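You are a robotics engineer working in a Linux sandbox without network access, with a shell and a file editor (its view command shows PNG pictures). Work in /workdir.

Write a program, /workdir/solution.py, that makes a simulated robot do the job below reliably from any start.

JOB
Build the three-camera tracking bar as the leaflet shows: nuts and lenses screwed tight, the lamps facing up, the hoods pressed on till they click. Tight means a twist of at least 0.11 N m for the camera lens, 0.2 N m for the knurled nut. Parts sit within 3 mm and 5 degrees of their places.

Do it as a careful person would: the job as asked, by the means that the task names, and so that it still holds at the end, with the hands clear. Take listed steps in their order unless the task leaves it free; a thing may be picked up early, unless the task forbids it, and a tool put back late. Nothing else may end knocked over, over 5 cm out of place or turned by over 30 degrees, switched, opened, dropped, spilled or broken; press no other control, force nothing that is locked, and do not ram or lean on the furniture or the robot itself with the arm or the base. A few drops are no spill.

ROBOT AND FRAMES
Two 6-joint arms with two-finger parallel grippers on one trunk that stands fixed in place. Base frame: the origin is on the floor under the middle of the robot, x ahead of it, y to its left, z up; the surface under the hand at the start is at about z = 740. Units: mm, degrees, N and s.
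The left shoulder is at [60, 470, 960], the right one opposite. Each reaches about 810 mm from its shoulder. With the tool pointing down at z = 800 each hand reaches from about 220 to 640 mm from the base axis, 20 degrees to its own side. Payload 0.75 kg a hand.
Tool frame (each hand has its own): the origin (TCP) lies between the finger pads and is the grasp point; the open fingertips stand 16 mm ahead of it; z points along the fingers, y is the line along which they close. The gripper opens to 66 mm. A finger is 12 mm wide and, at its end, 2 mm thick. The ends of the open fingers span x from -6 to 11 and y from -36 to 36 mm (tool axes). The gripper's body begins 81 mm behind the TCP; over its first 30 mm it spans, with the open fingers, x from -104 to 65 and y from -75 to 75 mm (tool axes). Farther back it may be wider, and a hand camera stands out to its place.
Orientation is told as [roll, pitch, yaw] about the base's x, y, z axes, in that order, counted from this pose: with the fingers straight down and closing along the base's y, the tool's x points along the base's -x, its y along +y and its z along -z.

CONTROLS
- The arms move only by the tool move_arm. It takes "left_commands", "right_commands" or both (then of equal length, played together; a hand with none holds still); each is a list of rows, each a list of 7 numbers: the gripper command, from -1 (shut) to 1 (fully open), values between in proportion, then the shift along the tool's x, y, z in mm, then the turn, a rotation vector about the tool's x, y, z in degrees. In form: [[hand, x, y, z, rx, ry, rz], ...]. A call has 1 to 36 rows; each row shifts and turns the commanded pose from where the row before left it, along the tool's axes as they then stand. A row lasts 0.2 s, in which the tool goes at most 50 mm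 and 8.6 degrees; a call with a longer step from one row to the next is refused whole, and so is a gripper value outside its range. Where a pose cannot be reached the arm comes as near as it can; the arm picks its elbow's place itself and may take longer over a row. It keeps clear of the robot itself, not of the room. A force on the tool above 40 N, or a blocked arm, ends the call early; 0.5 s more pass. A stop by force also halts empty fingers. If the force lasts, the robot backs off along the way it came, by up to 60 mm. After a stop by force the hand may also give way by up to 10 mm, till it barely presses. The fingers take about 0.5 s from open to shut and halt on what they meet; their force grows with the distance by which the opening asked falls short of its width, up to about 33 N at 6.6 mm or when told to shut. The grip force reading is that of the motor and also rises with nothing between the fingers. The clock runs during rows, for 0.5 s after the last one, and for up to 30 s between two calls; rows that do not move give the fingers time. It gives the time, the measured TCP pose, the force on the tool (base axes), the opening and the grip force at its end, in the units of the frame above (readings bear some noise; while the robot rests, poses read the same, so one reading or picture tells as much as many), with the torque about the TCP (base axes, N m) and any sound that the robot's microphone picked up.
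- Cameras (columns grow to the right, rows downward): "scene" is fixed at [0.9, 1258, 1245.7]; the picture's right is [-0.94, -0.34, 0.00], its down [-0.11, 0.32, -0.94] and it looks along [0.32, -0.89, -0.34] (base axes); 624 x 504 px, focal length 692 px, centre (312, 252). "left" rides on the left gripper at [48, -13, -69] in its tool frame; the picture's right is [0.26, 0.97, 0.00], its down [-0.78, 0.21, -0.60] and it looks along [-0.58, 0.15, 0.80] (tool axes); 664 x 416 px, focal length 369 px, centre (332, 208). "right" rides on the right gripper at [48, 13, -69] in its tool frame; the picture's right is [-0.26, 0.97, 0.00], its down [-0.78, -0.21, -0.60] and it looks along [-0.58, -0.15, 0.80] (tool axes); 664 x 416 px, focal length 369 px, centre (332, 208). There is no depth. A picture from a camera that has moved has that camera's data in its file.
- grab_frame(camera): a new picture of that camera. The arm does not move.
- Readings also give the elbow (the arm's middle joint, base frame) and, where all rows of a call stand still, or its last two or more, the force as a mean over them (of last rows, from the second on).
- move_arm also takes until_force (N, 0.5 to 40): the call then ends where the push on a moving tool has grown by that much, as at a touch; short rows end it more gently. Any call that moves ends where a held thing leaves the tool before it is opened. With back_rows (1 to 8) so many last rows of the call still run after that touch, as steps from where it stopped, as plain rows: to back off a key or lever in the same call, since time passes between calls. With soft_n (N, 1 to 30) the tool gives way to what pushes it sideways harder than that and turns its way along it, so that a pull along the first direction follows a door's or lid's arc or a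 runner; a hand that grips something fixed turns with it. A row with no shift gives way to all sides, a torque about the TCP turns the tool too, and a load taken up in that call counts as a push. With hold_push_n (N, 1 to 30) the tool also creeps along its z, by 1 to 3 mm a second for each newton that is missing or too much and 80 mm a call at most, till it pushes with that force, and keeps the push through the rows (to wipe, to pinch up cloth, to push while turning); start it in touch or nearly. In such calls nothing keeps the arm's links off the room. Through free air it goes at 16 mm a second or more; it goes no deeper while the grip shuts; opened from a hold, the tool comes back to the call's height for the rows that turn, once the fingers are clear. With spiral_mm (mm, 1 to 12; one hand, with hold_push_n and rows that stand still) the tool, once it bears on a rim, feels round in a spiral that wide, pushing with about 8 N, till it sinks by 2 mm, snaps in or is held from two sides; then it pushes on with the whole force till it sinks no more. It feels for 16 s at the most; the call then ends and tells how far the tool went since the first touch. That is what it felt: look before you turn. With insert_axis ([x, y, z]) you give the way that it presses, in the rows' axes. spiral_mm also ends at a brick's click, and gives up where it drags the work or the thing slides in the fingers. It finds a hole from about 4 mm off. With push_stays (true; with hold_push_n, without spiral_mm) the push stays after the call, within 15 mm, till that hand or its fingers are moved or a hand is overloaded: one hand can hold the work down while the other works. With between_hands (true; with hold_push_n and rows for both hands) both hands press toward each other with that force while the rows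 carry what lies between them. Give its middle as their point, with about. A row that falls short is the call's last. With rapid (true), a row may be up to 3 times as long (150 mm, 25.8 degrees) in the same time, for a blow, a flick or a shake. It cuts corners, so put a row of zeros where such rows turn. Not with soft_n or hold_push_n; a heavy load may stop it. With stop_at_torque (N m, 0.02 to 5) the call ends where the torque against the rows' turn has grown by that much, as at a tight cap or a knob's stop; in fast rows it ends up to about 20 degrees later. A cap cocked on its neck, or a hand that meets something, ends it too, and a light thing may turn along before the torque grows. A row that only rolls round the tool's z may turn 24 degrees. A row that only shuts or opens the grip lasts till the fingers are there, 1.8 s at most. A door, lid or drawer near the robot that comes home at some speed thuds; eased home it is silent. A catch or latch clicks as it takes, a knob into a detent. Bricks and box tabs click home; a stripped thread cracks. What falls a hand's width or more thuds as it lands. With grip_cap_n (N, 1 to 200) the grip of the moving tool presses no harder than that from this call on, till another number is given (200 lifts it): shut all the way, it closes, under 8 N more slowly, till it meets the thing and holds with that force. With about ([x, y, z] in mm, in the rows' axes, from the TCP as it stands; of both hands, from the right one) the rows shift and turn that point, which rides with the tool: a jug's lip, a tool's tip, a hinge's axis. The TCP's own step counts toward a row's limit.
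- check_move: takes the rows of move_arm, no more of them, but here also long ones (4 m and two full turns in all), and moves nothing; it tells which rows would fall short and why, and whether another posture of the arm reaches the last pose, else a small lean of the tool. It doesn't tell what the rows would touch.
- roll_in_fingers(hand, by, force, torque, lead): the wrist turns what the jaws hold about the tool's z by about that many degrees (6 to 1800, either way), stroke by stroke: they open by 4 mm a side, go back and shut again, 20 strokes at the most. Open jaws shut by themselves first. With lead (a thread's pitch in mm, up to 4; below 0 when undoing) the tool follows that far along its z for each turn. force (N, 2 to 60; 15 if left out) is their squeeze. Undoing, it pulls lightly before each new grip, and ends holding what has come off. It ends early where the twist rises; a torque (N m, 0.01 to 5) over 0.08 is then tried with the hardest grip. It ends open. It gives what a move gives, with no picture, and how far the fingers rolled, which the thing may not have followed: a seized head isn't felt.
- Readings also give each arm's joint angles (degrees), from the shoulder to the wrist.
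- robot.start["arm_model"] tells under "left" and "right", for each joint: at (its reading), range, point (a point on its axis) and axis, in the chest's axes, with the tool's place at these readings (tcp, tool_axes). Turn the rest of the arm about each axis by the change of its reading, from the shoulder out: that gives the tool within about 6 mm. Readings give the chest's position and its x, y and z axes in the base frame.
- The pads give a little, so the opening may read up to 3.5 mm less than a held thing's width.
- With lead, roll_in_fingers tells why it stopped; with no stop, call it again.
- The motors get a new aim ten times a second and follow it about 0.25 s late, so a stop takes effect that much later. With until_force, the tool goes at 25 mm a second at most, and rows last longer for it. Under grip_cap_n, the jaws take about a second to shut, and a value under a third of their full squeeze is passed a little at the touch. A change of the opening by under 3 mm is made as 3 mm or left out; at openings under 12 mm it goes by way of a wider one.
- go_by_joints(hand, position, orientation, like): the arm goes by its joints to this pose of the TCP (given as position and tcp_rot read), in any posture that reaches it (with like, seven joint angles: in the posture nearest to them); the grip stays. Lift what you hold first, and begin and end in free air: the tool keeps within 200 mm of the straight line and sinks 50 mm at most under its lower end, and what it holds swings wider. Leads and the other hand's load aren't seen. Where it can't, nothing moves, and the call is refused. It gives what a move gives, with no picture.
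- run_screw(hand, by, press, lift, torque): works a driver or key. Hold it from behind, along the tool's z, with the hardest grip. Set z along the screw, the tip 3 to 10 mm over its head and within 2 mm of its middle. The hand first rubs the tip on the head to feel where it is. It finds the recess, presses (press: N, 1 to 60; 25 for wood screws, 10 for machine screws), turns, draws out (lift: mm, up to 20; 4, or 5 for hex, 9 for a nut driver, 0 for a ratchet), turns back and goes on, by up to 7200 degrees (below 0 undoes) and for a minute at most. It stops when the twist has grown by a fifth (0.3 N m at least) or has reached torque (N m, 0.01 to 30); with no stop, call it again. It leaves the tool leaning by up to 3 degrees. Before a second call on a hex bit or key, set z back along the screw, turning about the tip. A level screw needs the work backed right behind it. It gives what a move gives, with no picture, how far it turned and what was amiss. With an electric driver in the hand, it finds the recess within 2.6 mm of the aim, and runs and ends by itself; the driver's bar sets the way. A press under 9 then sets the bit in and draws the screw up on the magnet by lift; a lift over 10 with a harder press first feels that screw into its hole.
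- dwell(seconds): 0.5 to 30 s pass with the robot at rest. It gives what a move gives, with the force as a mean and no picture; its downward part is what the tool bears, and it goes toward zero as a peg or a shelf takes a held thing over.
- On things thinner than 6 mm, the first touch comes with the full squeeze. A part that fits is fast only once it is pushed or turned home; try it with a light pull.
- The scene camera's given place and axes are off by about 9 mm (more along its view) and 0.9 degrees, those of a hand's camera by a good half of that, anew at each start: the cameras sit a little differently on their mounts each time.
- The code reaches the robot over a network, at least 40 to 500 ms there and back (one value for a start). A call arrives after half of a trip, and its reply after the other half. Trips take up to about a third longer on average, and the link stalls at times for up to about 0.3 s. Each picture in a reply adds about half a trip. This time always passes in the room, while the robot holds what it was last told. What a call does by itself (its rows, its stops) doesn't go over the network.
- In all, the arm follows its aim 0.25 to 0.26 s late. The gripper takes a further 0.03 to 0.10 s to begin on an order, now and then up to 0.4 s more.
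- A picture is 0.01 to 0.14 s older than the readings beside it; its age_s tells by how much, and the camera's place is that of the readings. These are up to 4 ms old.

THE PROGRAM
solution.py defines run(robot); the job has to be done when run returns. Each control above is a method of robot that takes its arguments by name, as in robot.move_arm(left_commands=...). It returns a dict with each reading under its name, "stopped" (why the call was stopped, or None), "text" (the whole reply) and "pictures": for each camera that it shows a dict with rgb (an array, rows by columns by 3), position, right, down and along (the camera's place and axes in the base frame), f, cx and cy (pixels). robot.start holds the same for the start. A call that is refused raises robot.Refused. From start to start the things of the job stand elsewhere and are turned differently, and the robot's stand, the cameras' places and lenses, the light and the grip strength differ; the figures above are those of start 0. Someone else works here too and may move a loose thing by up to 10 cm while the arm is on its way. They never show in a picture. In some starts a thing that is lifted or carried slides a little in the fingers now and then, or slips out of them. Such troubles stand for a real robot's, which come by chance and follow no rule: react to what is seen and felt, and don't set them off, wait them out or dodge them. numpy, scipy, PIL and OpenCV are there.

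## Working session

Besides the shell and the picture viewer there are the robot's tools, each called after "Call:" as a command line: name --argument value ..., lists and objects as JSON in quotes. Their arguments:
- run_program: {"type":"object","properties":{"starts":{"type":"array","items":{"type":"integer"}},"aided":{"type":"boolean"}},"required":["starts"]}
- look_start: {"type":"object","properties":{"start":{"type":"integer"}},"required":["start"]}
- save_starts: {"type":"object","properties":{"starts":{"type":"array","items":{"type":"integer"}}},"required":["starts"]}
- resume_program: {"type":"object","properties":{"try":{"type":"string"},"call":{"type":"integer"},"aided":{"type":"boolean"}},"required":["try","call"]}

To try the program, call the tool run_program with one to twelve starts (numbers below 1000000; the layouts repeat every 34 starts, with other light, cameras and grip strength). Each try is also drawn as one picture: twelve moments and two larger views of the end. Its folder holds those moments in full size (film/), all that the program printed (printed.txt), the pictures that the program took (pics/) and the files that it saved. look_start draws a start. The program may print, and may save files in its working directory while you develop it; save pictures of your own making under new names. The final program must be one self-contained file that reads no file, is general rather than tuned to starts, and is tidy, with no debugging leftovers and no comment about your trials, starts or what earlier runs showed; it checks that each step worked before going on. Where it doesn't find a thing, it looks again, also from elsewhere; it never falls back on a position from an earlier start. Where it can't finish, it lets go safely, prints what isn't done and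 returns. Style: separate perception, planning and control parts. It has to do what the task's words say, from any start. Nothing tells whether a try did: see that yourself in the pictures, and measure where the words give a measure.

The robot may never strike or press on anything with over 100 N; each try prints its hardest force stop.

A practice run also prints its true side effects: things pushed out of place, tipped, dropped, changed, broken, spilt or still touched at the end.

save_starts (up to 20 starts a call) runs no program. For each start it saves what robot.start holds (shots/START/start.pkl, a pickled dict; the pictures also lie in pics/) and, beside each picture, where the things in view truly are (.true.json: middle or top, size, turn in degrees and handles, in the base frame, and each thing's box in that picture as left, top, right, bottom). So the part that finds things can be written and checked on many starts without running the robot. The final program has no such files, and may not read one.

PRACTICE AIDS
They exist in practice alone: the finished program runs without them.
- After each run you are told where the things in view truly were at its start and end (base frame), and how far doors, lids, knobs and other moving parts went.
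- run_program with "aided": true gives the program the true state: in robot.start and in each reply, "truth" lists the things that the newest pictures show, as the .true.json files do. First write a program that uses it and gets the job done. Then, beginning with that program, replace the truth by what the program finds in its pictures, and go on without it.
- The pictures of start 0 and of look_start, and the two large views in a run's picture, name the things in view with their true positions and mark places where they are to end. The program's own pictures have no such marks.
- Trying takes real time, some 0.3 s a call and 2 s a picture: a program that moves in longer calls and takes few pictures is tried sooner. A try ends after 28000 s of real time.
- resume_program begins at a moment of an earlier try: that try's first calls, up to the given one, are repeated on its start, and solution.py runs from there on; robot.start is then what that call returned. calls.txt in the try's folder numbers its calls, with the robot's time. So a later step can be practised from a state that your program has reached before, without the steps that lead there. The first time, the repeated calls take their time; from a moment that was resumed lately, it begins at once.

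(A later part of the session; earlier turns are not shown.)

Call:
run_program --starts '[39,48,50,51,52,60,64,65,34,41,45,67]' --aided true

```text
start 39: the program ran to its end; ended at 2921 s after 1429 calls; force stops 1, the hardest at 40 N; side effects: none; picture: runs/034_start39/film.png
truly, at the start (base frame, mm): tracker chassis middle [480.0, 50.0, 770.0], turned -90.0 degrees; tracker cover middle [598.0, 129.0, 758.0], turned 87.0 degrees; tracker camera middle [583.0, 389.0, 758.0], turned 6.0 degrees; lamp ring middle [315.0, -216.0, 745.0], turned 109.0 degrees; tracker camera middle [341.0, 41.0, 758.0], turned 57.0 degrees; lamp ring middle [429.0, -253.0, 745.0], turned 32.0 degrees; tracker camera middle [400.0, 197.0, 758.0], turned 167.0 degrees; lamp ring middle [371.0, -354.0, 745.0], turned -30.0 degrees; camera lens middle [306.0, 287.0, 754.0], turned -180.0 degrees; lens hood middle [382.0, -125.0, 758.0], turned -147.0 degrees; camera lens middle [672.0, 94.0, 754.0], turned -86.0 degrees; lens hood middle [637.0, -151.0, 758.0], turned 169.0 degrees; camera lens middle [419.0, 341.0, 754.0], turned 33.0 degrees; lens hood middle [612.0, -323.0, 758.0], turned 130.0 degrees; knurled nut middle [367.0, 117.0, 748.0], turned 69.0 degrees; knurled nut middle [362.0, 285.0, 748.0], turned -94.0 degrees
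truly, at the end (base frame, mm): tracker chassis middle [440.0, 50.0, 770.0], turned -90.0 degrees; tracker cover middle [439.0, 49.0, 769.0], turned 90.0 degrees; tracker camera middle [439.0, 50.0, 769.0], turned 0.0 degrees; lamp ring middle [439.0, 50.0, 789.0], turned 60.0 degrees; camera lens middle [439.0, -110.0, 798.0], turned -41.0 degrees; lens hood middle [439.0, 49.0, 802.0], turned -8.0 degrees; camera lens middle [439.0, 50.0, 798.0], turned 149.0 degrees; lens hood middle [439.0, 209.0, 802.0], turned -108.0 degrees; camera lens middle [440.0, 210.0, 798.0], turned -137.0 degrees; lens hood middle [438.0, -111.0, 803.0], turned 120.0 degrees; knurled nut middle [439.0, -30.0, 792.0], turned 38.0 degrees; knurled nut middle [440.0, 130.0, 792.0], turned -84.0 degrees
Trying anew: the nut is not seen on the bar.
Trying anew: the nut is not seen where it should be.
Trying anew: the nut is not seen where it should be.
Trying anew: the nut is not seen where it should be.
Trying anew: the nut is not seen where it should be.
Trying anew: stopped in row 7 (left hand): the held thing left the tool; the commanded pose is now the measured one.
While getting the left hand clear: the lens has slipped out of the fingers.
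Trying anew: the lens is not seen where it should be.
Trying anew: the lens is not seen where it should be.
Trying anew: the lamp ring is not seen where it should be.
Trying anew: the lamp ring is not seen where it should be.
Trying anew: the fingers did not close on the hood as they should.
Trying anew: the hood is not seen where it should be.
Trying anew: stopped in row 6 (right hand): the force on the tool passed its limit at 40 N (the readings are from after the stop); the commanded pose is now the measured one.
The tracking bar is built.

start 48: the program ran to its end; ended at 2614 s after 1393 calls; force stops 0; side effects: none; picture: runs/034_start48/film.png
truly, at the start (base frame, mm): tracker chassis middle [556.0, -36.0, 770.0], turned -88.0 degrees; tracker cover middle [678.0, -98.0, 758.0], turned -90.0 degrees; tracker camera middle [399.0, -64.0, 758.0], turned 125.0 degrees; lamp ring middle [417.0, -515.0, 745.0], turned -50.0 degrees; tracker camera middle [478.0, -16.0, 758.0], turned -168.0 degrees; lamp ring middle [557.0, -311.0, 745.0], turned -99.0 degrees; tracker camera middle [462.0, 206.0, 758.0], turned 107.0 degrees; lamp ring middle [457.0, -246.0, 745.0], turned -14.0 degrees; camera lens middle [735.0, 409.0, 754.0], turned -158.0 degrees; lens hood middle [400.0, -393.0, 758.0], turned 89.0 degrees; camera lens middle [386.0, 174.0, 754.0], turned -167.0 degrees; lens hood middle [526.0, -421.0, 758.0], turned 110.0 degrees; camera lens middle [488.0, 316.0, 754.0], turned -106.0 degrees; lens hood middle [431.0, -151.0, 758.0], turned -99.0 degrees; knurled nut middle [439.0, 84.0, 748.0], turned -38.0 degrees; knurled nut middle [371.0, 112.0, 748.0], turned 108.0 degrees
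truly, at the end (base frame, mm): tracker chassis middle [432.0, -47.0, 770.0], turned -90.0 degrees; tracker cover middle [431.0, -47.0, 769.0], turned -90.0 degrees; tracker camera middle [430.0, 113.0, 769.0], turned -90.0 degrees; lamp ring middle [430.0, 113.0, 789.0], turned -35.0 degrees; camera lens middle [431.0, -47.0, 798.0], turned -130.0 degrees; lens hood middle [431.0, -47.0, 802.0], turned 70.0 degrees; camera lens middle [430.0, 113.0, 798.0], turned -149.0 degrees; lens hood middle [432.0, -207.0, 802.0], turned 98.0 degrees; camera lens middle [432.0, -207.0, 798.0], turned 77.0 degrees; lens hood middle [430.0, 113.0, 802.0], turned -25.0 degrees; knurled nut middle [432.0, -127.0, 792.0], turned -41.0 degrees; knurled nut middle [431.0, 33.0, 792.0], turned 146.0 degrees
Trying anew: stopped in row 7 (right hand): the held thing left the tool; the commanded pose is now the measured one.
While getting the right hand clear: the camera has slipped out of the fingers.
Trying anew: the camera is not seen where it should be.
Trying anew: the camera is not seen where it should be.
Trying anew: the camera is not seen where it should be.
Trying anew: the lens lies otherwise than planned for.
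Trying anew: the lens is not seen where it should be.
Trying anew: the lens is not seen on the bar.
Trying anew: the chassis is not seen where it should be.
Trying anew: the lens does not rest in its place.
Trying anew: the lens lies otherwise than planned for.
Trying anew: the lens lies otherwise than planned for.
The tracking bar is built.

start 50: the program ran to its end; ended at 2053 s after 1139 calls; force stops 0; side effects: none; picture: runs/034_start50/film.png
truly, at the start (base frame, mm): tracker chassis middle [434.0, -45.0, 770.0], turned -87.0 degrees; tracker cover middle [636.0, -110.0, 758.0], turned -84.0 degrees; tracker camera middle [471.0, 370.0, 758.0], turned 128.0 degrees; lamp ring middle [748.0, -328.0, 745.0], turned -110.0 degrees; tracker camera middle [321.0, 203.0, 758.0], turned -86.0 degrees; lamp ring middle [334.0, -256.0, 745.0], turned -37.0 degrees; tracker camera middle [311.0, 344.0, 758.0], turned -79.0 degrees; lamp ring middle [686.0, -422.0, 745.0], turned 110.0 degrees; camera lens middle [536.0, 293.0, 754.0], turned 25.0 degrees; lens hood middle [485.0, -367.0, 758.0], turned 113.0 degrees; camera lens middle [393.0, 292.0, 754.0], turned 89.0 degrees; lens hood middle [457.0, -493.0, 758.0], turned -27.0 degrees; camera lens middle [322.0, 47.0, 754.0], turned 164.0 degrees; lens hood middle [575.0, -370.0, 758.0], turned 12.0 degrees; knurled nut middle [349.0, -25.0, 748.0], turned 12.0 degrees; knurled nut middle [550.0, -27.0, 748.0], turned -27.0 degrees
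truly, at the end (base frame, mm): tracker chassis middle [434.0, -47.0, 770.0], turned -87.0 degrees; tracker cover middle [435.0, -48.0, 769.0], turned -87.0 degrees; lamp ring middle [427.0, 113.0, 789.0], turned -48.0 degrees; camera lens middle [427.0, 113.0, 798.0], turned -151.0 degrees; lens hood middle [427.0, 112.0, 802.0], turned -138.0 degrees; camera lens middle [434.0, -47.0, 798.0], turned 44.0 degrees; lens hood middle [442.0, -208.0, 802.0], turned -24.0 degrees; camera lens middle [442.0, -207.0, 798.0], turned -174.0 degrees; lens hood middle [435.0, -48.0, 802.0], turned 3.0 degrees; knurled nut middle [430.0, 33.0, 792.0], turned 45.0 degrees
The tracking bar is built.

start 51: the program ran to its end; ended at 2412 s after 1121 calls; force stops 0; side effects: none; picture: runs/034_start51/film.png
truly, at the start (base frame, mm): tracker chassis middle [448.0, -53.0, 770.0], turned -98.0 degrees; tracker cover middle [586.0, -116.0, 758.0], turned -93.0 degrees; tracker camera middle [278.0, -50.0, 758.0], turned -13.0 degrees; lamp ring middle [299.0, -292.0, 745.0], turned 155.0 degrees; tracker camera middle [643.0, 351.0, 758.0], turned -5.0 degrees; lamp ring middle [514.0, -407.0, 745.0], turned 26.0 degrees; tracker camera middle [316.0, 36.0, 758.0], turned 151.0 degrees; lamp ring middle [413.0, -517.0, 745.0], turned -51.0 degrees; camera lens middle [326.0, 131.0, 754.0], turned 40.0 degrees; lens hood middle [394.0, -325.0, 758.0], turned -165.0 degrees; camera lens middle [686.0, 221.0, 754.0], turned -88.0 degrees; lens hood middle [322.0, -203.0, 758.0], turned -143.0 degrees; camera lens middle [602.0, 283.0, 754.0], turned -114.0 degrees; lens hood middle [347.0, -426.0, 758.0], turned 16.0 degrees; knurled nut middle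 [451.0, 299.0, 748.0], turned -169.0 degrees; knurled nut middle [343.0, -34.0, 748.0], turned 31.0 degrees
truly, at the end (base frame, mm): tracker chassis middle [418.0, 128.0, 770.0], turned 88.0 degrees; tracker cover middle [419.0, 128.0, 769.0], turned 88.0 degrees; lamp ring middle [424.0, 288.0, 789.0], turned -113.0 degrees; lamp ring middle [418.0, 128.0, 791.0], turned 134.0 degrees; lamp ring middle [413.0, -33.0, 791.0], turned -42.0 degrees; camera lens middle [413.0, -33.0, 798.0], turned -12.0 degrees; lens hood middle [419.0, 128.0, 802.0], turned -77.0 degrees; camera lens middle [418.0, 128.0, 798.0], turned -30.0 degrees; lens hood middle [425.0, 288.0, 802.0], turned -67.0 degrees; camera lens middle [423.0, 288.0, 798.0], turned 150.0 degrees; lens hood middle [414.0, -32.0, 802.0], turned 2.0 degrees; knurled nut middle [416.0, 48.0, 792.0], turned 16.0 degrees; knurled nut middle [421.0, 208.0, 792.0], turned 122.0 degrees
Trying anew: the fingers did not close on the nut as they should.
Trying anew: the nut is not seen where it should be.
Trying anew: the nut is not seen where it should be.
Trying anew: the lens is not seen where it should be.
The tracking bar is built.

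start 52: the program ran to its end; ended at 2289 s after 1103 calls; force stops 0; side effects: none; picture: runs/034_start52/film.png
truly, at the start (base frame, mm): tracker chassis middle [505.0, 40.0, 770.0], turned -90.0 degrees; tracker cover middle [628.0, 19.0, 758.0], turned -94.0 degrees; tracker camera middle [373.0, 320.0, 758.0], turned -68.0 degrees; lamp ring middle [586.0, -262.0, 745.0], turned 119.0 degrees; tracker camera middle [391.0, 213.0, 758.0], turned 103.0 degrees; lamp ring middle [628.0, -334.0, 745.0], turned -65.0 degrees; tracker camera middle [591.0, 316.0, 758.0], turned -125.0 degrees; lamp ring middle [517.0, -447.0, 745.0], turned 69.0 degrees; camera lens middle [651.0, 413.0, 754.0], turned -19.0 degrees; lens hood middle [361.0, -130.0, 758.0], turned 178.0 degrees; camera lens middle [721.0, 299.0, 754.0], turned -80.0 degrees; lens hood middle [342.0, -208.0, 758.0], turned 8.0 degrees; camera lens middle [550.0, 410.0, 754.0], turned -94.0 degrees; lens hood middle [400.0, -420.0, 758.0], turned 11.0 degrees; knurled nut middle [319.0, -25.0, 748.0], turned 99.0 degrees; knurled nut middle [446.0, -227.0, 748.0], turned -114.0 degrees
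truly, at the end (base frame, mm): tracker chassis middle [440.0, 36.0, 770.0], turned -90.0 degrees; tracker cover middle [440.0, 36.0, 769.0], turned -90.0 degrees; lamp ring middle [439.0, 35.0, 789.0], turned -33.0 degrees; tracker camera middle [439.0, 36.0, 769.0], turned -90.0 degrees; camera lens middle [440.0, 196.0, 798.0], turned -163.0 degrees; lens hood middle [441.0, 196.0, 802.0], turned -93.0 degrees; camera lens middle [439.0, 36.0, 798.0], turned -178.0 degrees; lens hood middle [440.0, 36.0, 802.0], turned 34.0 degrees; camera lens middle [438.0, -124.0, 798.0], turned 48.0 degrees; lens hood middle [439.0, -124.0, 802.0], turned 5.0 degrees; knurled nut middle [440.0, 116.0, 792.0], turned 148.0 degrees; knurled nut middle [439.0, -44.0, 792.0], turned -170.0 degrees
Trying anew: the camera is not seen where it should be.
Trying anew: the lens is not seen where it should be.
Trying anew: the fingers did not close on the hood as they should.
The tracking bar is built.

start 60: the program ran to its end; ended at 1264 s after 566 calls; force stops 0; side effects: none; picture: runs/034_start60/film.png
truly, at the start (base frame, mm): tracker chassis middle [512.0, -64.0, 770.0], turned -97.0 degrees; tracker cover middle [642.0, -103.0, 758.0], turned 88.0 degrees; tracker camera middle [727.0, 253.0, 758.0], turned -96.0 degrees; lamp ring middle [666.0, -501.0, 745.0], turned -25.0 degrees; tracker camera middle [636.0, 402.0, 758.0], turned 178.0 degrees; lamp ring middle [386.0, -221.0, 745.0], turned 99.0 degrees; tracker camera middle [571.0, 337.0, 758.0], turned 25.0 degrees; lamp ring middle [453.0, -347.0, 745.0], turned -66.0 degrees; camera lens middle [369.0, 105.0, 754.0], turned -45.0 degrees; lens hood middle [423.0, -516.0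, 758.0], turned -169.0 degrees; camera lens middle [683.0, 349.0, 754.0], turned 169.0 degrees; lens hood middle [585.0, -401.0, 758.0], turned -17.0 degrees; camera lens middle [389.0, 224.0, 754.0], turned 96.0 degrees; lens hood middle [740.0, -390.0, 758.0], turned -113.0 degrees; knurled nut middle [592.0, 236.0, 748.0], turned 161.0 degrees; knurled nut middle [367.0, -156.0, 748.0], turned 73.0 degrees
truly, at the end (base frame, mm): tracker chassis middle [431.0, -35.0, 770.0], turned -89.0 degrees; tracker cover middle [432.0, -36.0, 769.0], turned 91.0 degrees; tracker camera middle [431.0, -35.0, 769.0], turned -89.0 degrees; lamp ring middle [666.0, -501.0, 745.0], turned -25.0 degrees; tracker camera middle [428.0, 125.0, 769.0], turned -179.0 degrees; lamp ring middle [356.0, -325.0, 745.0], turned 83.0 degrees; tracker camera middle [435.0, -195.0, 769.0], turned -89.0 degrees; lamp ring middle [453.0, -347.0, 745.0], turned -66.0 degrees; camera lens middle [369.0, 105.0, 754.0], turned -45.0 degrees; lens hood middle [423.0, -516.0, 758.0], turned -169.0 degrees; camera lens middle [683.0, 349.0, 754.0], turned 169.0 degrees; lens hood middle [585.0, -401.0, 758.0], turned -17.0 degrees; camera lens middle [389.0, 224.0, 754.0], turned 96.0 degrees; lens hood middle [740.0, -390.0, 758.0], turned -113.0 degrees; knurled nut middle [429.0, 45.0, 792.0], turned 160.0 degrees; knurled nut middle [433.0, -115.0, 792.0], turned 40.0 degrees
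Trying anew: the fingers did not close on the nut as they should.
Trying anew: the nut is not seen where it should be.
Trying anew: the nut is not seen where it should be.
Trying anew: the chassis is not seen where it should be.
Giving up: no part can be taken as the things lie.
Not fitted: nut, lens, lens, lens, lamp ring, lamp ring, lamp ring, hood, hood, hood.

start 64: the program ran to its end; ended at 2027 s after 1048 calls; force stops 0; side effects: none; picture: runs/034_start64/film.png
truly, at the start (base frame, mm): tracker chassis middle [459.0, 24.0, 770.0], turned -91.0 degrees; tracker cover middle [590.0, 0.0, 758.0], turned -95.0 degrees; tracker camera middle [333.0, 338.0, 758.0], turned 24.0 degrees; lamp ring middle [357.0, -212.0, 745.0], turned -1.0 degrees; tracker camera middle [350.0, 155.0, 758.0], turned -173.0 degrees; lamp ring middle [661.0, -285.0, 745.0], turned 36.0 degrees; tracker camera middle [550.0, 480.0, 758.0], turned -48.0 degrees; lamp ring middle [397.0, -369.0, 745.0], turned 121.0 degrees; camera lens middle [556.0, 244.0, 754.0], turned -123.0 degrees; lens hood middle [312.0, -18.0, 758.0], turned 89.0 degrees; camera lens middle [349.0, 270.0, 754.0], turned 84.0 degrees; lens hood middle [480.0, -282.0, 758.0], turned 23.0 degrees; camera lens middle [492.0, 442.0, 754.0], turned -179.0 degrees; lens hood middle [743.0, -312.0, 758.0], turned 171.0 degrees; knurled nut middle [317.0, 78.0, 748.0], turned -73.0 degrees; knurled nut middle [302.0, 220.0, 748.0], turned -82.0 degrees
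truly, at the end (base frame, mm): tracker chassis middle [436.0, 38.0, 770.0], turned -89.0 degrees; tracker cover middle [435.0, 38.0, 769.0], turned -89.0 degrees; lamp ring middle [439.0, -121.0, 789.0], turned 38.0 degrees; lamp ring middle [436.0, 37.0, 789.0], turned 119.0 degrees; camera lens middle [436.0, 38.0, 798.0], turned 138.0 degrees; lens hood middle [432.0, 198.0, 802.0], turned 147.0 degrees; camera lens middle [439.0, -121.0, 798.0], turned 41.0 degrees; lens hood middle [435.0, 38.0, 802.0], turned 55.0 degrees; lens hood middle [439.0, -122.0, 802.0], turned -173.0 degrees; knurled nut middle [438.0, -42.0, 792.0], turned -89.0 degrees; knurled nut middle [435.0, 118.0, 792.0], turned -56.0 degrees
Trying anew: the lens lies otherwise than planned for.
Trying anew: the fingers did not close on the hood as they should.
The tracking bar is built.

start 65: the program ran to its end; ended at 2345 s after 1180 calls; force stops 1, the hardest at 40 N; side effects: none; picture: runs/034_start65/film.png
truly, at the start (base frame, mm): tracker chassis middle [478.0, 56.0, 770.0], turned -92.0 degrees; tracker cover middle [605.0, 50.0, 758.0], turned -90.0 degrees; tracker camera middle [392.0, 184.0, 758.0], turned -92.0 degrees; lamp ring middle [489.0, -257.0, 745.0], turned 5.0 degrees; tracker camera middle [674.0, 192.0, 758.0], turned -126.0 degrees; lamp ring middle [560.0, -207.0, 745.0], turned 141.0 degrees; tracker camera middle [756.0, 330.0, 758.0], turned -2.0 degrees; lamp ring middle [656.0, -223.0, 745.0], turned 49.0 degrees; camera lens middle [360.0, 277.0, 754.0], turned -78.0 degrees; lens hood middle [375.0, -87.0, 758.0], turned 167.0 degrees; camera lens middle [628.0, 318.0, 754.0], turned -23.0 degrees; lens hood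 middle [408.0, -295.0, 758.0], turned -139.0 degrees; camera lens middle [468.0, 376.0, 754.0], turned 38.0 degrees; lens hood middle [573.0, -354.0, 758.0], turned 104.0 degrees; knurled nut middle [539.0, 339.0, 748.0], turned 61.0 degrees; knurled nut middle [371.0, -21.0, 748.0], turned -90.0 degrees
truly, at the end (base frame, mm): tracker chassis middle [442.0, 31.0, 770.0], turned -91.0 degrees; tracker cover middle [442.0, 30.0, 769.0], turned -91.0 degrees; lamp ring middle [442.0, 30.0, 789.0], turned 14.0 degrees; tracker camera middle [442.0, 31.0, 769.0], turned -1.0 degrees; lens hood middle [442.0, 30.0, 802.0], turned 154.0 degrees; camera lens middle [442.0, 31.0, 798.0], turned -111.0 degrees; lens hood middle [444.0, 190.0, 802.0], turned -51.0 degrees; lens hood middle [441.0, -130.0, 802.0], turned 96.0 degrees; knurled nut middle [441.0, -49.0, 792.0], turned -124.0 degrees
Trying anew: the camera is not seen where it should be.
Trying anew: stopped in row 2 (left hand): the force on the tool passed its limit at 40 N (the readings are from after the stop); the commanded pose is now the measured one.
Trying anew: the lens does not rest in its place.
The tracking bar is built.

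start 34: the program ran to its end; ended at 2487 s after 1050 calls; force stops 0; side effects: tr nut0 on the floor; picture: runs/034_start34/film.png
truly, at the start (base frame, mm): tracker chassis middle [424.0, 107.0, 770.0], turned -91.0 degrees; tracker cover middle [542.0, 121.0, 758.0], turned 87.0 degrees; tracker camera middle [404.0, 373.0, 758.0], turned -39.0 degrees; lamp ring middle [590.0, -131.0, 745.0], turned 26.0 degrees; tracker camera middle [615.0, 406.0, 758.0], turned -26.0 degrees; lamp ring middle [282.0, -210.0, 745.0], turned 139.0 degrees; tracker camera middle [643.0, 161.0, 758.0], turned 141.0 degrees; lamp ring middle [421.0, -179.0, 745.0], turned -154.0 degrees; camera lens middle [515.0, 409.0, 754.0], turned -10.0 degrees; lens hood middle [327.0, -50.0, 758.0], turned 59.0 degrees; camera lens middle [327.0, 534.0, 754.0], turned 178.0 degrees; lens hood middle [522.0, -312.0, 758.0], turned 26.0 degrees; camera lens middle [324.0, 156.0, 754.0], turned -124.0 degrees; lens hood middle [385.0, -335.0, 758.0], turned -90.0 degrees; knurled nut middle [299.0, 30.0, 748.0], turned 46.0 degrees; knurled nut middle [341.0, 329.0, 748.0], turned -160.0 degrees
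truly, at the end (base frame, mm): tracker chassis middle [424.0, 107.0, 770.0], turned -91.0 degrees; tracker cover middle [423.0, 106.0, 769.0], turned 89.0 degrees; tracker camera middle [422.0, -53.0, 769.0], turned -91.0 degrees; lamp ring middle [590.0, -131.0, 745.0], turned 26.0 degrees; tracker camera middle [426.0, 267.0, 769.0], turned 89.0 degrees; lamp ring middle [283.0, -213.0, 745.0], turned 141.0 degrees; camera lens middle [515.0, 409.0, 754.0], turned -10.0 degrees; lens hood middle [327.0, -50.0, 758.0], turned 59.0 degrees; camera lens middle [327.0, 534.0, 754.0], turned 178.0 degrees; camera lens middle [324.0, 156.0, 754.0], turned -124.0 degrees; lens hood middle [385.0, -335.0, 758.0], turned -90.0 degrees; knurled nut middle [189.0, -89.0, 59.0], turned -134.0 degrees
Trying anew: stopped in row 12 (left hand): the held thing left the tool; the commanded pose is now the measured one.
While getting the left hand clear: the nut has slipped out of the fingers.
Trying anew: the nut lies otherwise than planned for.
Trying anew: the nut lies otherwise than planned for.
Trying anew: the nut lies otherwise than planned for.
Trying anew: the nut lies otherwise than planned for.
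Trying anew: stopped in row 6 (right hand): the held thing left the tool; the commanded pose is now the measured one.
dev abort

start 41: the program ran to its end; ended at 1995 s after 1048 calls; force stops 0; side effects: none; picture: runs/034_start41/film.png
truly, at the start (base frame, mm): tracker chassis middle [446.0, 2.0, 770.0], turned -89.0 degrees; tracker cover middle [580.0, -20.0, 758.0], turned -80.0 degrees; tracker camera middle [432.0, 291.0, 758.0], turned -6.0 degrees; lamp ring middle [375.0, -279.0, 745.0], turned 67.0 degrees; tracker camera middle [493.0, 358.0, 758.0], turned 99.0 degrees; lamp ring middle [362.0, 16.0, 745.0], turned 179.0 degrees; tracker camera middle [351.0, 168.0, 758.0], turned -111.0 degrees; lamp ring middle [332.0, -397.0, 745.0], turned 57.0 degrees; camera lens middle [564.0, 411.0, 754.0], turned 148.0 degrees; lens hood middle [527.0, -347.0, 758.0], turned 97.0 degrees; camera lens middle [535.0, 266.0, 754.0], turned 143.0 degrees; lens hood middle [620.0, -296.0, 758.0], turned 141.0 degrees; camera lens middle [346.0, 318.0, 754.0], turned -21.0 degrees; lens hood middle [323.0, -483.0, 758.0], turned -109.0 degrees; knurled nut middle [295.0, -12.0, 748.0], turned 74.0 degrees; knurled nut middle [361.0, -195.0, 748.0], turned 151.0 degrees
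truly, at the end (base frame, mm): tracker chassis middle [439.0, 41.0, 770.0], turned -92.0 degrees; tracker cover middle [439.0, 40.0, 769.0], turned -92.0 degrees; lamp ring middle [439.0, 41.0, 789.0], turned 52.0 degrees; tracker camera middle [439.0, 41.0, 769.0], turned 88.0 degrees; camera lens middle [439.0, 41.0, 798.0], turned -150.0 degrees; lens hood middle [445.0, 200.0, 802.0], turned -162.0 degrees; camera lens middle [433.0, -119.0, 798.0], turned 76.0 degrees; lens hood middle [439.0, 40.0, 802.0], turned 172.0 degrees; camera lens middle [444.0, 201.0, 798.0], turned -159.0 degrees; lens hood middle [434.0, -120.0, 802.0], turned -106.0 degrees; knurled nut middle [442.0, 121.0, 792.0], turned 126.0 degrees; knurled nut middle [436.0, -39.0, 792.0], turned 70.0 degrees
The tracking bar is built.

start 45: the program ran to its end; ended at 1985 s after 1003 calls; force stops 0; side effects: none; picture: runs/034_start45/film.png
truly, at the start (base frame, mm): tracker chassis middle [425.0, 45.0, 770.0], turned -92.0 degrees; tracker cover middle [553.0, -16.0, 758.0], turned 97.0 degrees; tracker camera middle [562.0, 459.0, 758.0], turned 108.0 degrees; lamp ring middle [318.0, -94.0, 745.0], turned -27.0 degrees; tracker camera middle [307.0, 171.0, 758.0], turned -127.0 degrees; lamp ring middle [384.0, -413.0, 745.0], turned 55.0 degrees; tracker camera middle [530.0, 382.0, 758.0], turned -118.0 degrees; lamp ring middle [402.0, -229.0, 745.0], turned -128.0 degrees; camera lens middle [608.0, 290.0, 754.0], turned -132.0 degrees; lens hood middle [608.0, -426.0, 758.0], turned 132.0 degrees; camera lens middle [453.0, 369.0, 754.0], turned -149.0 degrees; lens hood middle [558.0, -326.0, 758.0], turned -112.0 degrees; camera lens middle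 [688.0, 326.0, 754.0], turned -85.0 degrees; lens hood middle [296.0, -347.0, 758.0], turned 130.0 degrees; knurled nut middle [292.0, 289.0, 748.0], turned -172.0 degrees; knurled nut middle [271.0, -7.0, 748.0], turned 147.0 degrees
truly, at the end (base frame, mm): tracker chassis middle [421.0, 47.0, 770.0], turned -91.0 degrees; tracker cover middle [421.0, 48.0, 769.0], turned 89.0 degrees; lamp ring middle [421.0, 47.0, 789.0], turned -106.0 degrees; camera lens middle [424.0, 207.0, 798.0], turned 152.0 degrees; lens hood middle [418.0, -112.0, 802.0], turned 125.0 degrees; camera lens middle [418.0, -113.0, 798.0], turned 13.0 degrees; lens hood middle [421.0, 48.0, 802.0], turned -80.0 degrees; camera lens middle [421.0, 47.0, 798.0], turned 141.0 degrees; lens hood middle [424.0, 208.0, 802.0], turned -123.0 degrees; knurled nut middle [423.0, 127.0, 792.0], turned -161.0 degrees; knurled nut middle [419.0, -33.0, 792.0], turned 69.0 degrees
Trying anew: stopped in row 5 (right hand): the held thing left the tool; the commanded pose is now the measured one.
While getting the right hand clear: the cover has slipped out of the fingers.
Trying anew: the lens is not seen where it should be.
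Trying anew: the lens lies otherwise than planned for.
The tracking bar is built.

start 67: the program ran to its end; ended at 396 s after 189 calls; force stops 0; side effects: none; picture: runs/034_start67/film.png
truly, at the start (base frame, mm): tracker chassis middle [472.0, -67.0, 770.0], turned -89.0 degrees; tracker cover middle [596.0, 36.0, 758.0], turned -98.0 degrees; tracker camera middle [379.0, 111.0, 758.0], turned -160.0 degrees; lamp ring middle [425.0, -483.0, 745.0], turned -25.0 degrees; tracker camera middle [639.0, 295.0, 758.0], turned 42.0 degrees; lamp ring middle [555.0, -526.0, 745.0], turned -44.0 degrees; tracker camera middle [363.0, 380.0, 758.0], turned -6.0 degrees; lamp ring middle [343.0, -306.0, 745.0], turned 121.0 degrees; camera lens middle [507.0, 370.0, 754.0], turned -101.0 degrees; lens hood middle [527.0, -361.0, 758.0], turned -69.0 degrees; camera lens middle [425.0, 192.0, 754.0], turned 20.0 degrees; lens hood middle [727.0, -287.0, 758.0], turned 74.0 degrees; camera lens middle [363.0, 209.0, 754.0], turned 77.0 degrees; lens hood middle [696.0, -409.0, 758.0], turned 36.0 degrees; knurled nut middle [323.0, -225.0, 748.0], turned -169.0 degrees; knurled nut middle [404.0, -318.0, 748.0], turned -84.0 degrees
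truly, at the end (base frame, mm): tracker chassis middle [438.0, -33.0, 770.0], turned -90.0 degrees; tracker cover middle [596.0, 36.0, 758.0], turned -98.0 degrees; tracker camera middle [439.0, -193.0, 769.0], turned -180.0 degrees; lamp ring middle [425.0, -483.0, 745.0], turned -25.0 degrees; tracker camera middle [639.0, 295.0, 758.0], turned 42.0 degrees; lamp ring middle [555.0, -526.0, 745.0], turned -44.0 degrees; tracker camera middle [438.0, -33.0, 769.0], turned 0.0 degrees; lamp ring middle [343.0, -306.0, 745.0], turned 121.0 degrees; camera lens middle [507.0, 370.0, 754.0], turned -101.0 degrees; lens hood middle [527.0, -361.0, 758.0], turned -69.0 degrees; camera lens middle [428.0, 452.0, 757.0], turned 119.0 degrees; lens hood middle [727.0, -287.0, 758.0], turned 74.0 degrees; camera lens middle [363.0, 209.0, 754.0], turned 77.0 degrees; lens hood middle [696.0, -409.0, 758.0], turned 36.0 degrees; knurled nut middle [323.0, -225.0, 748.0], turned -169.0 degrees; knurled nut middle [404.0, -318.0, 748.0], turned -84.0 degrees
Giving up: no part can be taken as the things lie.
Not fitted: camera, cover, nut, nut, lens, lens, lens, lamp ring, lamp ring, lamp ring, hood, hood, hood.
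```

```bash
cd /workdir
for s in 34 39 45 48; do echo "--- $s"; grep -n -B5 -A16 "!!.*left the tool" runs/034_start$s/out.txt | head -42 | cut -c1-200; done
```

```text
--- 34
198-  MOVE left nut [299.3  28.3 749. ] lean 0 twist 0 yaw -57 -> ('slot', 80.0) [423.5 184.3 799.5] yaw -0
199-    look 304 l nut s0.88 [299.9  31.1 748.8] y2.8 t0.1 |T [299.0, 30.0, 748.0] y46.0 t0
200-      settle 2 calls [-0.3 -0.7 -0.4]
201-      sink True [-79.9 123.   25.7] [-77.7 124.4  20.7] F [-0.4  0.5  2.4]
202-    taken open 25.2 off [3.1 0.3 2.5] F [-1.7  2.3  2.9]
203:      !! 311 [] stopped in row 12 (left hand): the held thing left the tool; the commanded pose is now the measured 
204-  SETBACK <run_path>.Setback: stopped in row 12 (left hand): the held thing left the tool; the commanded pose is now the measured one
205-== call 311 t 667 real 1003 step nut x1 missing ['nut']
206-    look 313 l 
207-== call 313 t 671 real 1010 step nut x1 missing ['nut']
208-    look 315 l 
209-== call 315 t 675 real 1015 step nut x1 missing ['nut']
210-    + new nut s0.00 [ 262.3 -164.1  753.1] y-7.9 t90.0 |T [267.0, -164.0, 754.0] y-96.0 t90
211-    look 317 l 
212-== call 317 t 679 real 1021 step nut x1 missing []
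213-  MOVE right nut [ 262.3 -164.1  753.1] lean 10 twist 0 yaw -188 -> down [262.3  20.  753.5] yaw -260
214-    look 320 r nut s0.83 [ 270.1 -163.8  754.3] y173.5 t90.1 |T [267.0, -164.0, 754.0] y-96.0 t90
215-  SETBACK <run_path>.Setback: the nut lies otherwise than planned for
216-== call 320 t 692 real 1035 step nut x1 missing []
217-  MOVE right nut [ 270.1 -163.8  754.3] lean 0 twist -40 yaw -226 -> drag [ 256.  -184.5  754.3] yaw -226
218-    look 322 r nut s0.82 [ 270.1 -165.   755.1] y172.8 t90.1 |T [267.0, -164.0, 754.0] y-96.0 t90
219-      settle 3 calls [-0.6 -0.6 -0.5]
--
614-  MOVE right nut [261.8  18.1 751.9] lean 0 twist 0 yaw -64 -> down [262.3  20.  753.5] yaw 60
615-    look 1044 r nut s0.82 [261.8  18.1 751.3] y-62.7 t90.1 |T [261.0, 19.0, 753.0] y29.0 t90
616-      settle 2 calls [ 0.2 -1.1 -2.3]
617-      sink True [-92.9 159.9  20.4] F [-1.1 -3.6 -0.9]
618-    taken open 25.2 off [ 0.5  0.4 -1. ] F [2.5 4.5 1.1]
619:      !! 1050 [] stopped in row 6 (right hand): the held thing left the tool; the commanded pose is now the measured 
620-  SETBACK <run_path>.Setback: stopped in row 6 (right hand): the held thing left the tool; the commanded pose is now the measured one
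621-ABORT
622-END calls 1050 t 2487 real 3352
--- 39
254-      press 3 [80.1 -3.2 66. ] -> [80.1 -3.2 65.8] F [ 0.  -1.   6.1]
255-      stroke 159 stop False twist 0.32 [79.3 -5.3 64.4] F [ 2.3 -4.   0.8] 25.9
256-      settle 1 calls [-0.5 -0.6 -1.9]
257-      close [80.4 -4.8 65.1] -> [80.1 -3.5 65.2] 25.6
258-      press 3 [80.1 -3.5 65.2] -> [80.1 -3.5 65. ] F [ 0.7 -2.   6.9]
259:      !! 417 [] stopped in row 9 (left hand): the held thing left the tool; the commanded pose is now the measured o
260-      stroke -29 stop True twist -0.11 [85.  10.4 62.2] F [-1.4  1.4  2.1] 0.0
261-  SETBACK <run_path>.Setback: the nut is not seen on the bar
262-== call 431 t 875 real 1388 step nut x1 missing []
263-  FASTEN nut 80.0
264-    look 433 l chassis s0.92 [434.   37.8 745.8] y90.7 t1.2 |T [439.0, 55.0, 770.0] y-90.0 t0 ; nut(stale) s0.96 [442.  118.3 793.5] y33.1 t0.1 |T [438.0, 135.0, 792.0] y-83.0 t0
265-         rel [80.4 -9.8 46.9] tilt 1.2 yaw -0.00 T [80.   0.1] 44.0
266-  SETBACK <run_path>.Setback: the nut is not seen where it should be
267-== call 433 t 883 real 1399 step nut x1 missing ['nut']
268-    look 435 l 
269-== call 435 t 887 real 1405 step nut x1 missing ['nut']
270-    look 437 l 
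271-== call 437 t 890 real 1410 step nut x1 missing ['nut']
272-    look 439 l 
273-== call 439 t 895 real 1417 step nut x1 missing ['nut']
274-    look 442 r 
275-== call 442 t 902 real 1425 step nut x1 missing ['nut']
--
403-  MOVE left lens [299.4 287.3 754.7] lean 0 twist 0 yaw 0 -> down [298.9  20.  753.6] yaw -80
404-    look 616 l lens s0.81 [300.7 286.6 754.7] y-179.5 t89.9 |T [306.0, 287.0, 754.0] y-180.0 t90
405-      settle 0 calls [0.6 0.1 1.5]
406-      sink False [243.2 139.5  27.2] [243.9 139.9  25.5] F [-1.9  2.5  3.9]
407-    taken open 26.6 off [-0.   0.7 -2.4] F [-2.5  2.1  4.5]
408:      !! 620 [] stopped in row 7 (left hand): the held thing left the tool; the commanded pose is now the measured o
409-  SETBACK <run_path>.Setback: stopped in row 7 (left hand): the held thing left the tool; the commanded pose is now the measured one
410-== call 620 t 1294 real 2037 step lens x3 missing ['lens']
411-    + new lens s0.00 [331.1 281.5 753.1] y-148.8 t90.0 |T [337.0, 280.0, 754.0] y-59.0 t90
412-    look 622 l 
413-== call 622 t 1298 real 2043 step lens x3 missing []
414-  MOVE left lens [331.1 281.5 753.1] lean 0 twist 0 yaw 31 -> down [298.9  20.  753.6] yaw -80
415-    look 624 l lens s0.81 [332.7 279.9 754.6] y-148.8 t89.9 |T [337.0, 280.0, 754.0] y-59.0 t90
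416-      settle 0 calls [-0.8 -0.6 -1.1]
417-      sink True [237.7 109.4  24.5] [238.1 110.   20.6] F [-3.4  0.9  3.5]
418-    taken open 26.4 off [1.  0.3 2.5] F [-2.2  0.1  3.9]
419-    look 630 l lens s0.96 [298.1  23.5 774.1] y100.0 t91.3 |T [304.0, 21.0, 773.0] y-171.0 t91
420-      press 3 [-41.6 140.9  17.1] -> [-41.5 141.   16.9] F [-0.7  1.8  9.4]
421-    look 636 l 
--- 45
113-    look 159 r cover s0.92 [522.2 -39.2 755.7] y91.2 t0.3 |T [531.0, -43.0, 758.0] y90.0 t0
114-      settle 0 calls [-0.2  0.4 -0.2]
115-      sink True [ -83.7 -107.    28.2] F [-12.8  -8.9   2.5]
116-    taken open 57.8 off [-0.4  0.1  0.4] F [-4.2 -3.4  3.2]
117-    look 164 l chassis s0.96 [416.7  46.6 747.1] y88.7 t0.2 |T [425.0, 45.0, 770.0] y-92.0 t0
118:      !! 165 [] stopped in row 5 (right hand): the held thing left the tool; the commanded pose is now the measured 
119-  SETBACK <run_path>.Setback: stopped in row 5 (right hand): the held thing left the tool; the commanded pose is now the measured one
120-== call 165 t 324 real 469 step cover x1 missing ['cover']
121-    + new cover s0.00 [524.2 -47.4 754.3] y91.7 t0.2 |T [534.0, -48.0, 758.0] y91.0 t0
122-    look 168 r 
123-== call 168 t 332 real 481 step cover x1 missing []
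124-  MOVE right cover [524.2 -47.4 754.3] lean 30 twist 0 yaw -268 -> ('slot', 0) [416.7  46.6 767.1] yaw 89
125-    look 170 r cover s0.92 [525.3 -44.4 755.5] y92.0 t0.3 |T [534.0, -48.0, 758.0] y91.0 t0
126-      settle 3 calls [-1.   0.6 -1.7]
127-      sink True [ -90.4 -109.8   27.2] F [ 0.4 -0.4  1.4]
128-    taken open 57.8 off [0.2 0.8 1.9] F [6.6 3.3 2.5]
129-    look 178 l chassis s0.96 [416.6  46.6 747. ] y88.7 t0.2 |T [425.0, 45.0, 770.0] y-92.0 t0
130-    look 180 l chassis s0.91 [416.8  46.5 746.9] y88.8 t0.1 |T [425.0, 45.0, 770.0] y-92.0 t0 ; cover s0.96 [415.8  43.7 832.6] y89.1 t0.4 |T [424.0, 42.0, 835.0] y89.0 t1
131-         rel [-2.9  1.1 76.7] tilt 0.4 yaw 0.29 T [-3.   0.9] 75.0 held [14.8 -0.1 25. ] open 57.8
132-      settle 2 calls [-0.2  0.2  1.8]
133-    look 183 l chassis s0.87 [416.4  47.5 747.8] y88.8 t0.1 |T [425.0, 45.0, 770.0] y-92.0 t0 ; cover s0.89 [416.4  46.5 794.9] y88.5 t0.2 |T [425.0, 45.0, 797.0] y88.0 t0
134-         rel [-1.1  0.  38.1] tilt 0.1 yaw -0.28 T [0. 0.] 38.0 held [15.   0.2 24.7] open 57.8
--- 48
24-  MOVE right camera [475.6 -13.3 758.2] lean 20 twist 0 yaw 10 -> down [ 362.  -300.   758.5] yaw 0
25-    look 30 r camera s0.99 [478.4 -14.1 759. ] y11.5 t0.3 |T [478.0, -16.0, 758.0] y-168.0 t0
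26-      settle 4 calls [-0.5  0.5  0.4]
27-      sink True [24.  77.5 34.4] F [-0.1  0.1 -5.6]
28-    taken open 33.0 off [-1.6  0.4 -1.4] F [ 2.4  5.2 -1.3]
29:      !! 37 [] stopped in row 7 (right hand): the held thing left the tool; the commanded pose is now the measured 
30-  SETBACK <run_path>.Setback: stopped in row 7 (right hand): the held thing left the tool; the commanded pose is now the measured one
31-== call 37 t 77 real 108 step camera x3 missing ['camera']
32-    + new camera s0.00 [472.4 -11.2 758.7] y11.5 t0.0 |T [476.0, -15.0, 758.0] y-168.0 t0
33-    look 39 r 
34-== call 39 t 80 real 114 step camera x3 missing []
35-  MOVE left camera [457.4 208.9 758.6] lean 0 twist 0 yaw -72 -> down [392.  320.  758.5] yaw -20
36-    look 42 l camera s0.88 [461.6 207.7 760.2] y17.7 t0.1 |T [462.0, 206.0, 758.0] y107.0 t0
37-      settle 4 calls [ 1.3 -1.8  0.5]
38-      sink True [240.4  83.2  32.4] F [ 4.3 -2.3 -3.9]
39-    taken open 33.1 off [-2.3  0.8 -0.9] F [ 4.5 -1.5  0.5]
40-    look 51 l camera s0.70 [393.7 319.8 785.3] y70.1 t1.1 |T [393.0, 318.0, 787.0] y160.0 t1
41-      press 3 [360.3 153.9  -2.2] -> [360.1 153.8  -2.6] F [ 2.1 -0.1  8.8]
42-    look 57 l 
43-== call 57 t 115 real 156 step camera x3 missing []
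44-  MOVE left nut [439.7  85.7 749.6] lean 0 twist 0 yaw -40 -> down [572. 320. 748.] yaw -20
45-    look 59 l nut s0.82 [438.7  86.9 748.6] y4.7 t0.0 |T [439.0, 84.0, 748.0] y-38.0 t0
```

```bash
cd /workdir; for a in "34 306 312" "39 617 622" "45 160 167" "48 32 39" "34 1046 1051"; do set -- $a; echo "--- $1"; awk -v a=$2 -v b=$3 '$1>=a && $1<=b' runs/034_start$1/joints.txt | sed 's/ q .*\] p / p /' | cut -c1-150; done; sed -n 219,330p runs/034_start34/out.txt | grep -v "settle\|sink\|== call" | cut -c1-170
```

```text
--- 34
306 l make.take.settle                 n4 p [301.4  29.7 764.9] F [-0.6  1.7  2.8] o 41.8
307 l make.take.settle                 n4 p [301.4  27.4 764.1] F [ 1.4 -3.2  2.3] o 41.8
308 l take.sink.ease_to                n3 p [300.2  29.6 759.2] F [-0.4  0.5  2.4] o 41.8
309 l make.take.close                  n5 p [300.4  30.9 758.5] F [-1.7  2.3  2.9] o 25.2
310 l make.make.glide                  n7 p [300.   32.4 784.4] F [ 5.  -8.2 -5.5] o 25.2
311 l make.insert.go                   n16 p [406.6 152.  829.5] F [ 2.1 -0.8 -0.5] o 0.0
312 l view.travel.go                   n16 p [311.3 258.6 980.9] F [ 6.5 -4.5  0.9] o 65.5
--- 39
617 l make.make.take                   n13 p [304.8 286.7 766.4] F [ 0.1 -1.6  3.1] o 42.0
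618 l take.sink.ease_to                n3 p [304.4 287.5 764.7] F [-1.9  2.5  3.9] o 42.0
619 l make.take.close                  n5 p [304.2 287.3 764.4] F [-2.5  2.1  4.5] o 26.6
620 l make.make.glide                  n7 p [306.4 286.5 796. ] F [1.4 0.2 0.7] o 0.0
621 l view.travel.go                   n12 p [255.9 265.  952.9] F [ 1.6  0.8 -4.6] o 66.0
--- 45
160 r make.make.take                   n12 p [522.  -39.9 769.5] F [-12.8  -8.9   2.5] o 65.9
161 r make.take.close                  n5 p [522.1 -39.7 769.5] F [-4.2 -3.4  3.2] o 57.8
162 r make.make.glide                  n7 p [518.1 -43.6 783.5] F [-0.1 -1.2 -8.9] o 57.8
163 l make.insert.go                   n15 p [357.8 187.  897.6] F [-4.8  6.5  0.5] o 49.1
165 r make.insert.go                   n12 p [521.6 -39.3 859.2] F [4.3 4.2 1.2] o 0.0
166 l travel.park.go                   n15 p [328.5 450.9 930.4] F [ 4.9 -1.5 -0.4] o 49.1
167 r view.travel.go                   n13 p [ 404.3 -177.5  951.3] F [9.3 6.2 0.3] o 66.1
--- 48
32 r make.take.settle                 n5 p [481.3 -13.4 767.3] F [ 6.   8.5 -2.2] o 49.0
33 r make.take.settle                 n5 p [478.3 -16.5 764.6] F [11.6 13.1 -4.4] o 49.0
34 r make.take.settle                 n5 p [477.1 -14.9 770.5] F [ 7.6  8.6 -5.2] o 49.0
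35 r make.take.settle                 n4 p [478.3 -13.5 774.2] F [-0.1  0.1 -5.6] o 49.0
36 r make.take.close                  n5 p [479.8 -13.4 775.7] F [ 2.4  5.2 -1.3] o 33.0
37 r make.make.glide                  n7 p [481.  -12.7 806.8] F [4.6 5.7 0. ] o 0.0
38 r view.travel.go                   n15 p [ 321.  -112.1  970.7] F [ 7.7 10.8  1.2] o 65.9
--- 34
1046 r make.take.settle                 n5 p [263.8  13.5 758.5] F [-1.2 -5.6 -0.5] o 41.0
1047 r make.take.settle                 n4 p [263.6  13.9 759.5] F [-1.1 -3.6 -0.9] o 41.0
1048 r make.take.close                  n5 p [263.5  15.6 759.8] F [2.5 4.5 1.1] o 25.2
1049 r make.make.glide                  n7 p [263.   14.3 783.7] F [ 2.4  4.2 -5.3] o 25.2
1050 r put_down.travel.go               n29 p [263.1  15.2 810.8] F [2.8 6.3 0.9] o 0.0
    taken open 25.9 off [0.2 0.7 0.7] F [ 0.7 -1.2  4.1]
    look 333 r 
  MOVE right nut [ 256.8 -187.   755.3] lean 0 twist -15 yaw -20 -> drag [ 242.5 -207.5  755.3] yaw -20
    look 335 r nut s0.84 [ 254.6 -185.4  755. ] y175.1 t89.9 |T [253.0, -187.0, 754.0] y-95.0 t90
    taken open 27.0 off [-0.9 -0.1  1.2] F [ 0.8 -1.2  2.8]
    look 345 r 
  MOVE right nut [ 243.3 -204.   755.2] lean 0 twist 0 yaw -186 -> down [262.3  20.  753.5] yaw 60
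    look 348 r nut s0.81 [ 246.1 -205.1  755.3] y174.4 t90.1 |T [242.0, -205.0, 754.0] y-96.0 t90
    taken open 25.9 off [-0.5 -0.4  0.5] F [ 0.  -0.2  4.7]
    look 355 r nut s0.77 [260.   17.5 775.1] y60.1 t94.8 |T [260.0, 19.0, 774.0] y152.0 t91
      press 3 [-95.  166.8  16.6] -> [-94.6 166.6  16.6] F [ 1.9  1.7 10.5]
    look 361 r 
  MOVE right nut [259.2  24.2 751.1] lean 0 twist 0 yaw 61 -> down [262.3  20.  753.5] yaw 60
    look 363 r nut s0.85 [259.2  24.2 751.4] y60.9 t90.2 |T [258.0, 24.0, 754.0] y150.0 t90
    taken open 24.5 off [ 1.4 -0.6  1.1] F [-1.  -4.4  3.3]
    look 372 r nut s0.83 [263.   20.9 785.1] y60.0 t90.7 |T [262.0, 21.0, 786.0] y148.0 t90
      press 3 [-96.2 166.4  13. ] -> [-95.3 166.   12.6] F [0.7 1.8 8.6]
    look 378 r 
  MOVE right nut [262.9  21.  750.4] lean 0 twist 0 yaw 62 -> down [262.3  20.  753.5] yaw 60
    look 380 r nut s0.83 [262.5  20.7 751.3] y61.5 t90.1 |T [261.0, 20.0, 754.0] y150.0 t90
    taken open 23.4 off [1.  0.6 1.6] F [ 0.7 -0.4  4.4]
    look 387 r nut s0.79 [262.   19.9 787.4] y60.0 t90.1 |T [261.0, 20.0, 788.0] y144.0 t90
      press 3 [-94.4 163.7  14.9] -> [-93.4 163.5  15. ] F [2.1 4.3 7.6]
    - gone nut(stale) s0.79 [264.6  21.  753.2] y60.1 t90.0 |T [273.0, 14.0, 754.0] y148.0 t90
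    + new nut s0.00 [272.6  12.6 755.2] y52.0 t90.1 |T [273.0, 14.0, 754.0] y148.0 t90
    look 393 r 
  MOVE right nut [272.6  12.6 755.2] lean 0 twist 0 yaw 52 -> down [262.3  20.  753.5] yaw 60
    look 395 r nut s0.87 [274.3  14.2 752.7] y58.5 t90.1 |T [273.0, 14.0, 754.0] y148.0 t90
    taken open 24.1 off [0.5 0.2 2.6] F [-0.5 -0.2  0.8]
    look 404 r nut s0.84 [263.   24.  788.3] y59.8 t88.8 |T [262.0, 24.0, 789.0] y149.0 t89
      press 3 [-100.1  165.2   13.3] -> [-100.3  165.2   13.3] F [-1.3  0.2 11.2]
    look 410 r 
  MOVE right nut [268.6  14.6 754.2] lean 0 twist 0 yaw 58 -> down [262.3  20.  753.5] yaw 60
    look 412 r nut s0.85 [269.1  15.1 752.9] y60.1 t90.1 |T [268.0, 15.0, 754.0] y150.0 t90
    taken open 25.2 off [ 0.8 -0.8 -0.6] F [-0.5 -0.2  2.4]
    look 418 r nut s0.77 [260.8  21.4 781.1] y60.6 t90.3 |T [260.0, 22.0, 781.0] y151.0 t90
      press 3 [-104.7  165.    13.8] -> [-104.   164.6   13.2] F [2.8 7.1 8.5]
    look 424 r 
  MOVE right nut [262.5  21.6 751.4] lean 0 twist 0 yaw 61 -> down [262.3  20.  753.5] yaw 60
    look 426 r nut s0.91 [261.9  20.5 753.6] y59.2 t90.1 |T [261.0, 21.0, 754.0] y150.0 t90
    taken open 25.2 off [ 1.4 -0.5  1.7] F [-1.1 -3.8  3.5]
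    look 432 r nut s0.80 [260.7  21.1 780.2] y60.7 t90.5 |T [260.0, 21.0, 781.0] y151.0 t90
      press 3 [-104.7  165.8   16.1] -> [-105.1  165.5   14.6] F [-0.3 -4.5  7. ]
    look 438 r 
  MOVE right nut [262.1  23.6 750.1] lean 0 twist 0 yaw 62 -> down [262.3  20.  753.5] yaw 60
    look 440 r nut s0.89 [262.3  23.5 750.2] y61.8 t90.1 |T [261.0, 23.0, 754.0] y151.0 t90
    taken open 24.1 off [ 0.7 -0.8  0.4] F [-1.2 -4.4  2.6]
    look 447 r nut s0.86 [263.2  20.1 786.1] y60.1 t95.1 |T [262.0, 21.0, 787.0] y150.0 t89
      press 3 [-101.7  164.2   15.5] -> [-101.8  163.8   13.4] F [0.6 2.3 4.9]
    look 453 r 
  MOVE right nut [266.7  19.6 750.3] lean 0 twist 0 yaw 61 -> down [262.3  20.  753.5] yaw 60
    look 455 r nut s0.78 [266.4  19.1 750.7] y61.0 t90.1 |T [265.0, 19.0, 754.0] y150.0 t90
    taken open 24.8 off [ 0.2 -0.1  0.8] F [-2.  -4.6  3.4]
    look 464 r nut s0.84 [260.6  22.  787. ] y60.2 t89.9 |T [260.0, 22.0, 787.0] y151.0 t89
      press 3 [-100.9  165.1   13.5] -> [-100.9  165.    13.2] F [-0.5 -3.2  6.1]
    look 470 r 
  MOVE right nut [264.8  18.9 751.7] lean 0 twist 0 yaw 61 -> down [262.3  20.  753.5] yaw 60
    look 472 r nut s0.82 [264.8  18.7 751.6] y60.5 t90.2 |T [263.0, 18.0, 754.0] y150.0 t90
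    taken open 25.2 off [ 0.2 -0.   0.1] F [-2.4 -3.4  4. ]
    look 479 r nut s0.84 [260.9  22.5 784.9] y60.3 t90.3 |T [260.0, 23.0, 785.0] y150.0 t89
      press 3 [-93.3 165.2  14.1] -> [-92.3 165.1  13. ] F [1.1 3.8 7. ]
    look 485 r 
  MOVE right nut [261.6  23.1 750.6] lean 0 twist 0 yaw 61 -> down [262.3  20.  753.5] yaw 60
    look 487 r nut s0.74 [261.2  22.9 750.6] y61.7 t90.1 |T [260.0, 22.0, 754.0] y149.0 t90
    taken open 24.1 off [1.8 3.8 1. ] F [-2.7 -7.1  5.3]
    look 493 r nut s0.90 [263.5  22.8 787. ] y60.0 t90.2 |T [262.0, 22.0, 788.0] y150.0 t89
      press 3 [-86.7 163.   14.5] -> [-86.3 163.2  13. ] F [-1.9 -7.1  5.7]
    look 499 r 
  MOVE right nut [266.3  22.6 751.3] lean 0 twist 0 yaw 61 -> down [262.3  20.  753.5] yaw 60
    look 501 r nut s0.90 [266.2  22.7 751.4] y62.0 t90.1 |T [265.0, 22.0, 754.0] y149.0 t90
    taken open 24.5 off [0.1 0.5 1.9] F [2.  3.8 5.3]
    look 510 r nut s0.84 [260.6  21.6 786.1] y60.6 t90.7 |T [259.0, 21.0, 787.0] y151.0 t89
      press 3 [-91.5 165.   15.7] -> [-93.1 165.3  13. ] F [-0.5 -1.6  5.2]
    look 516 r 
```

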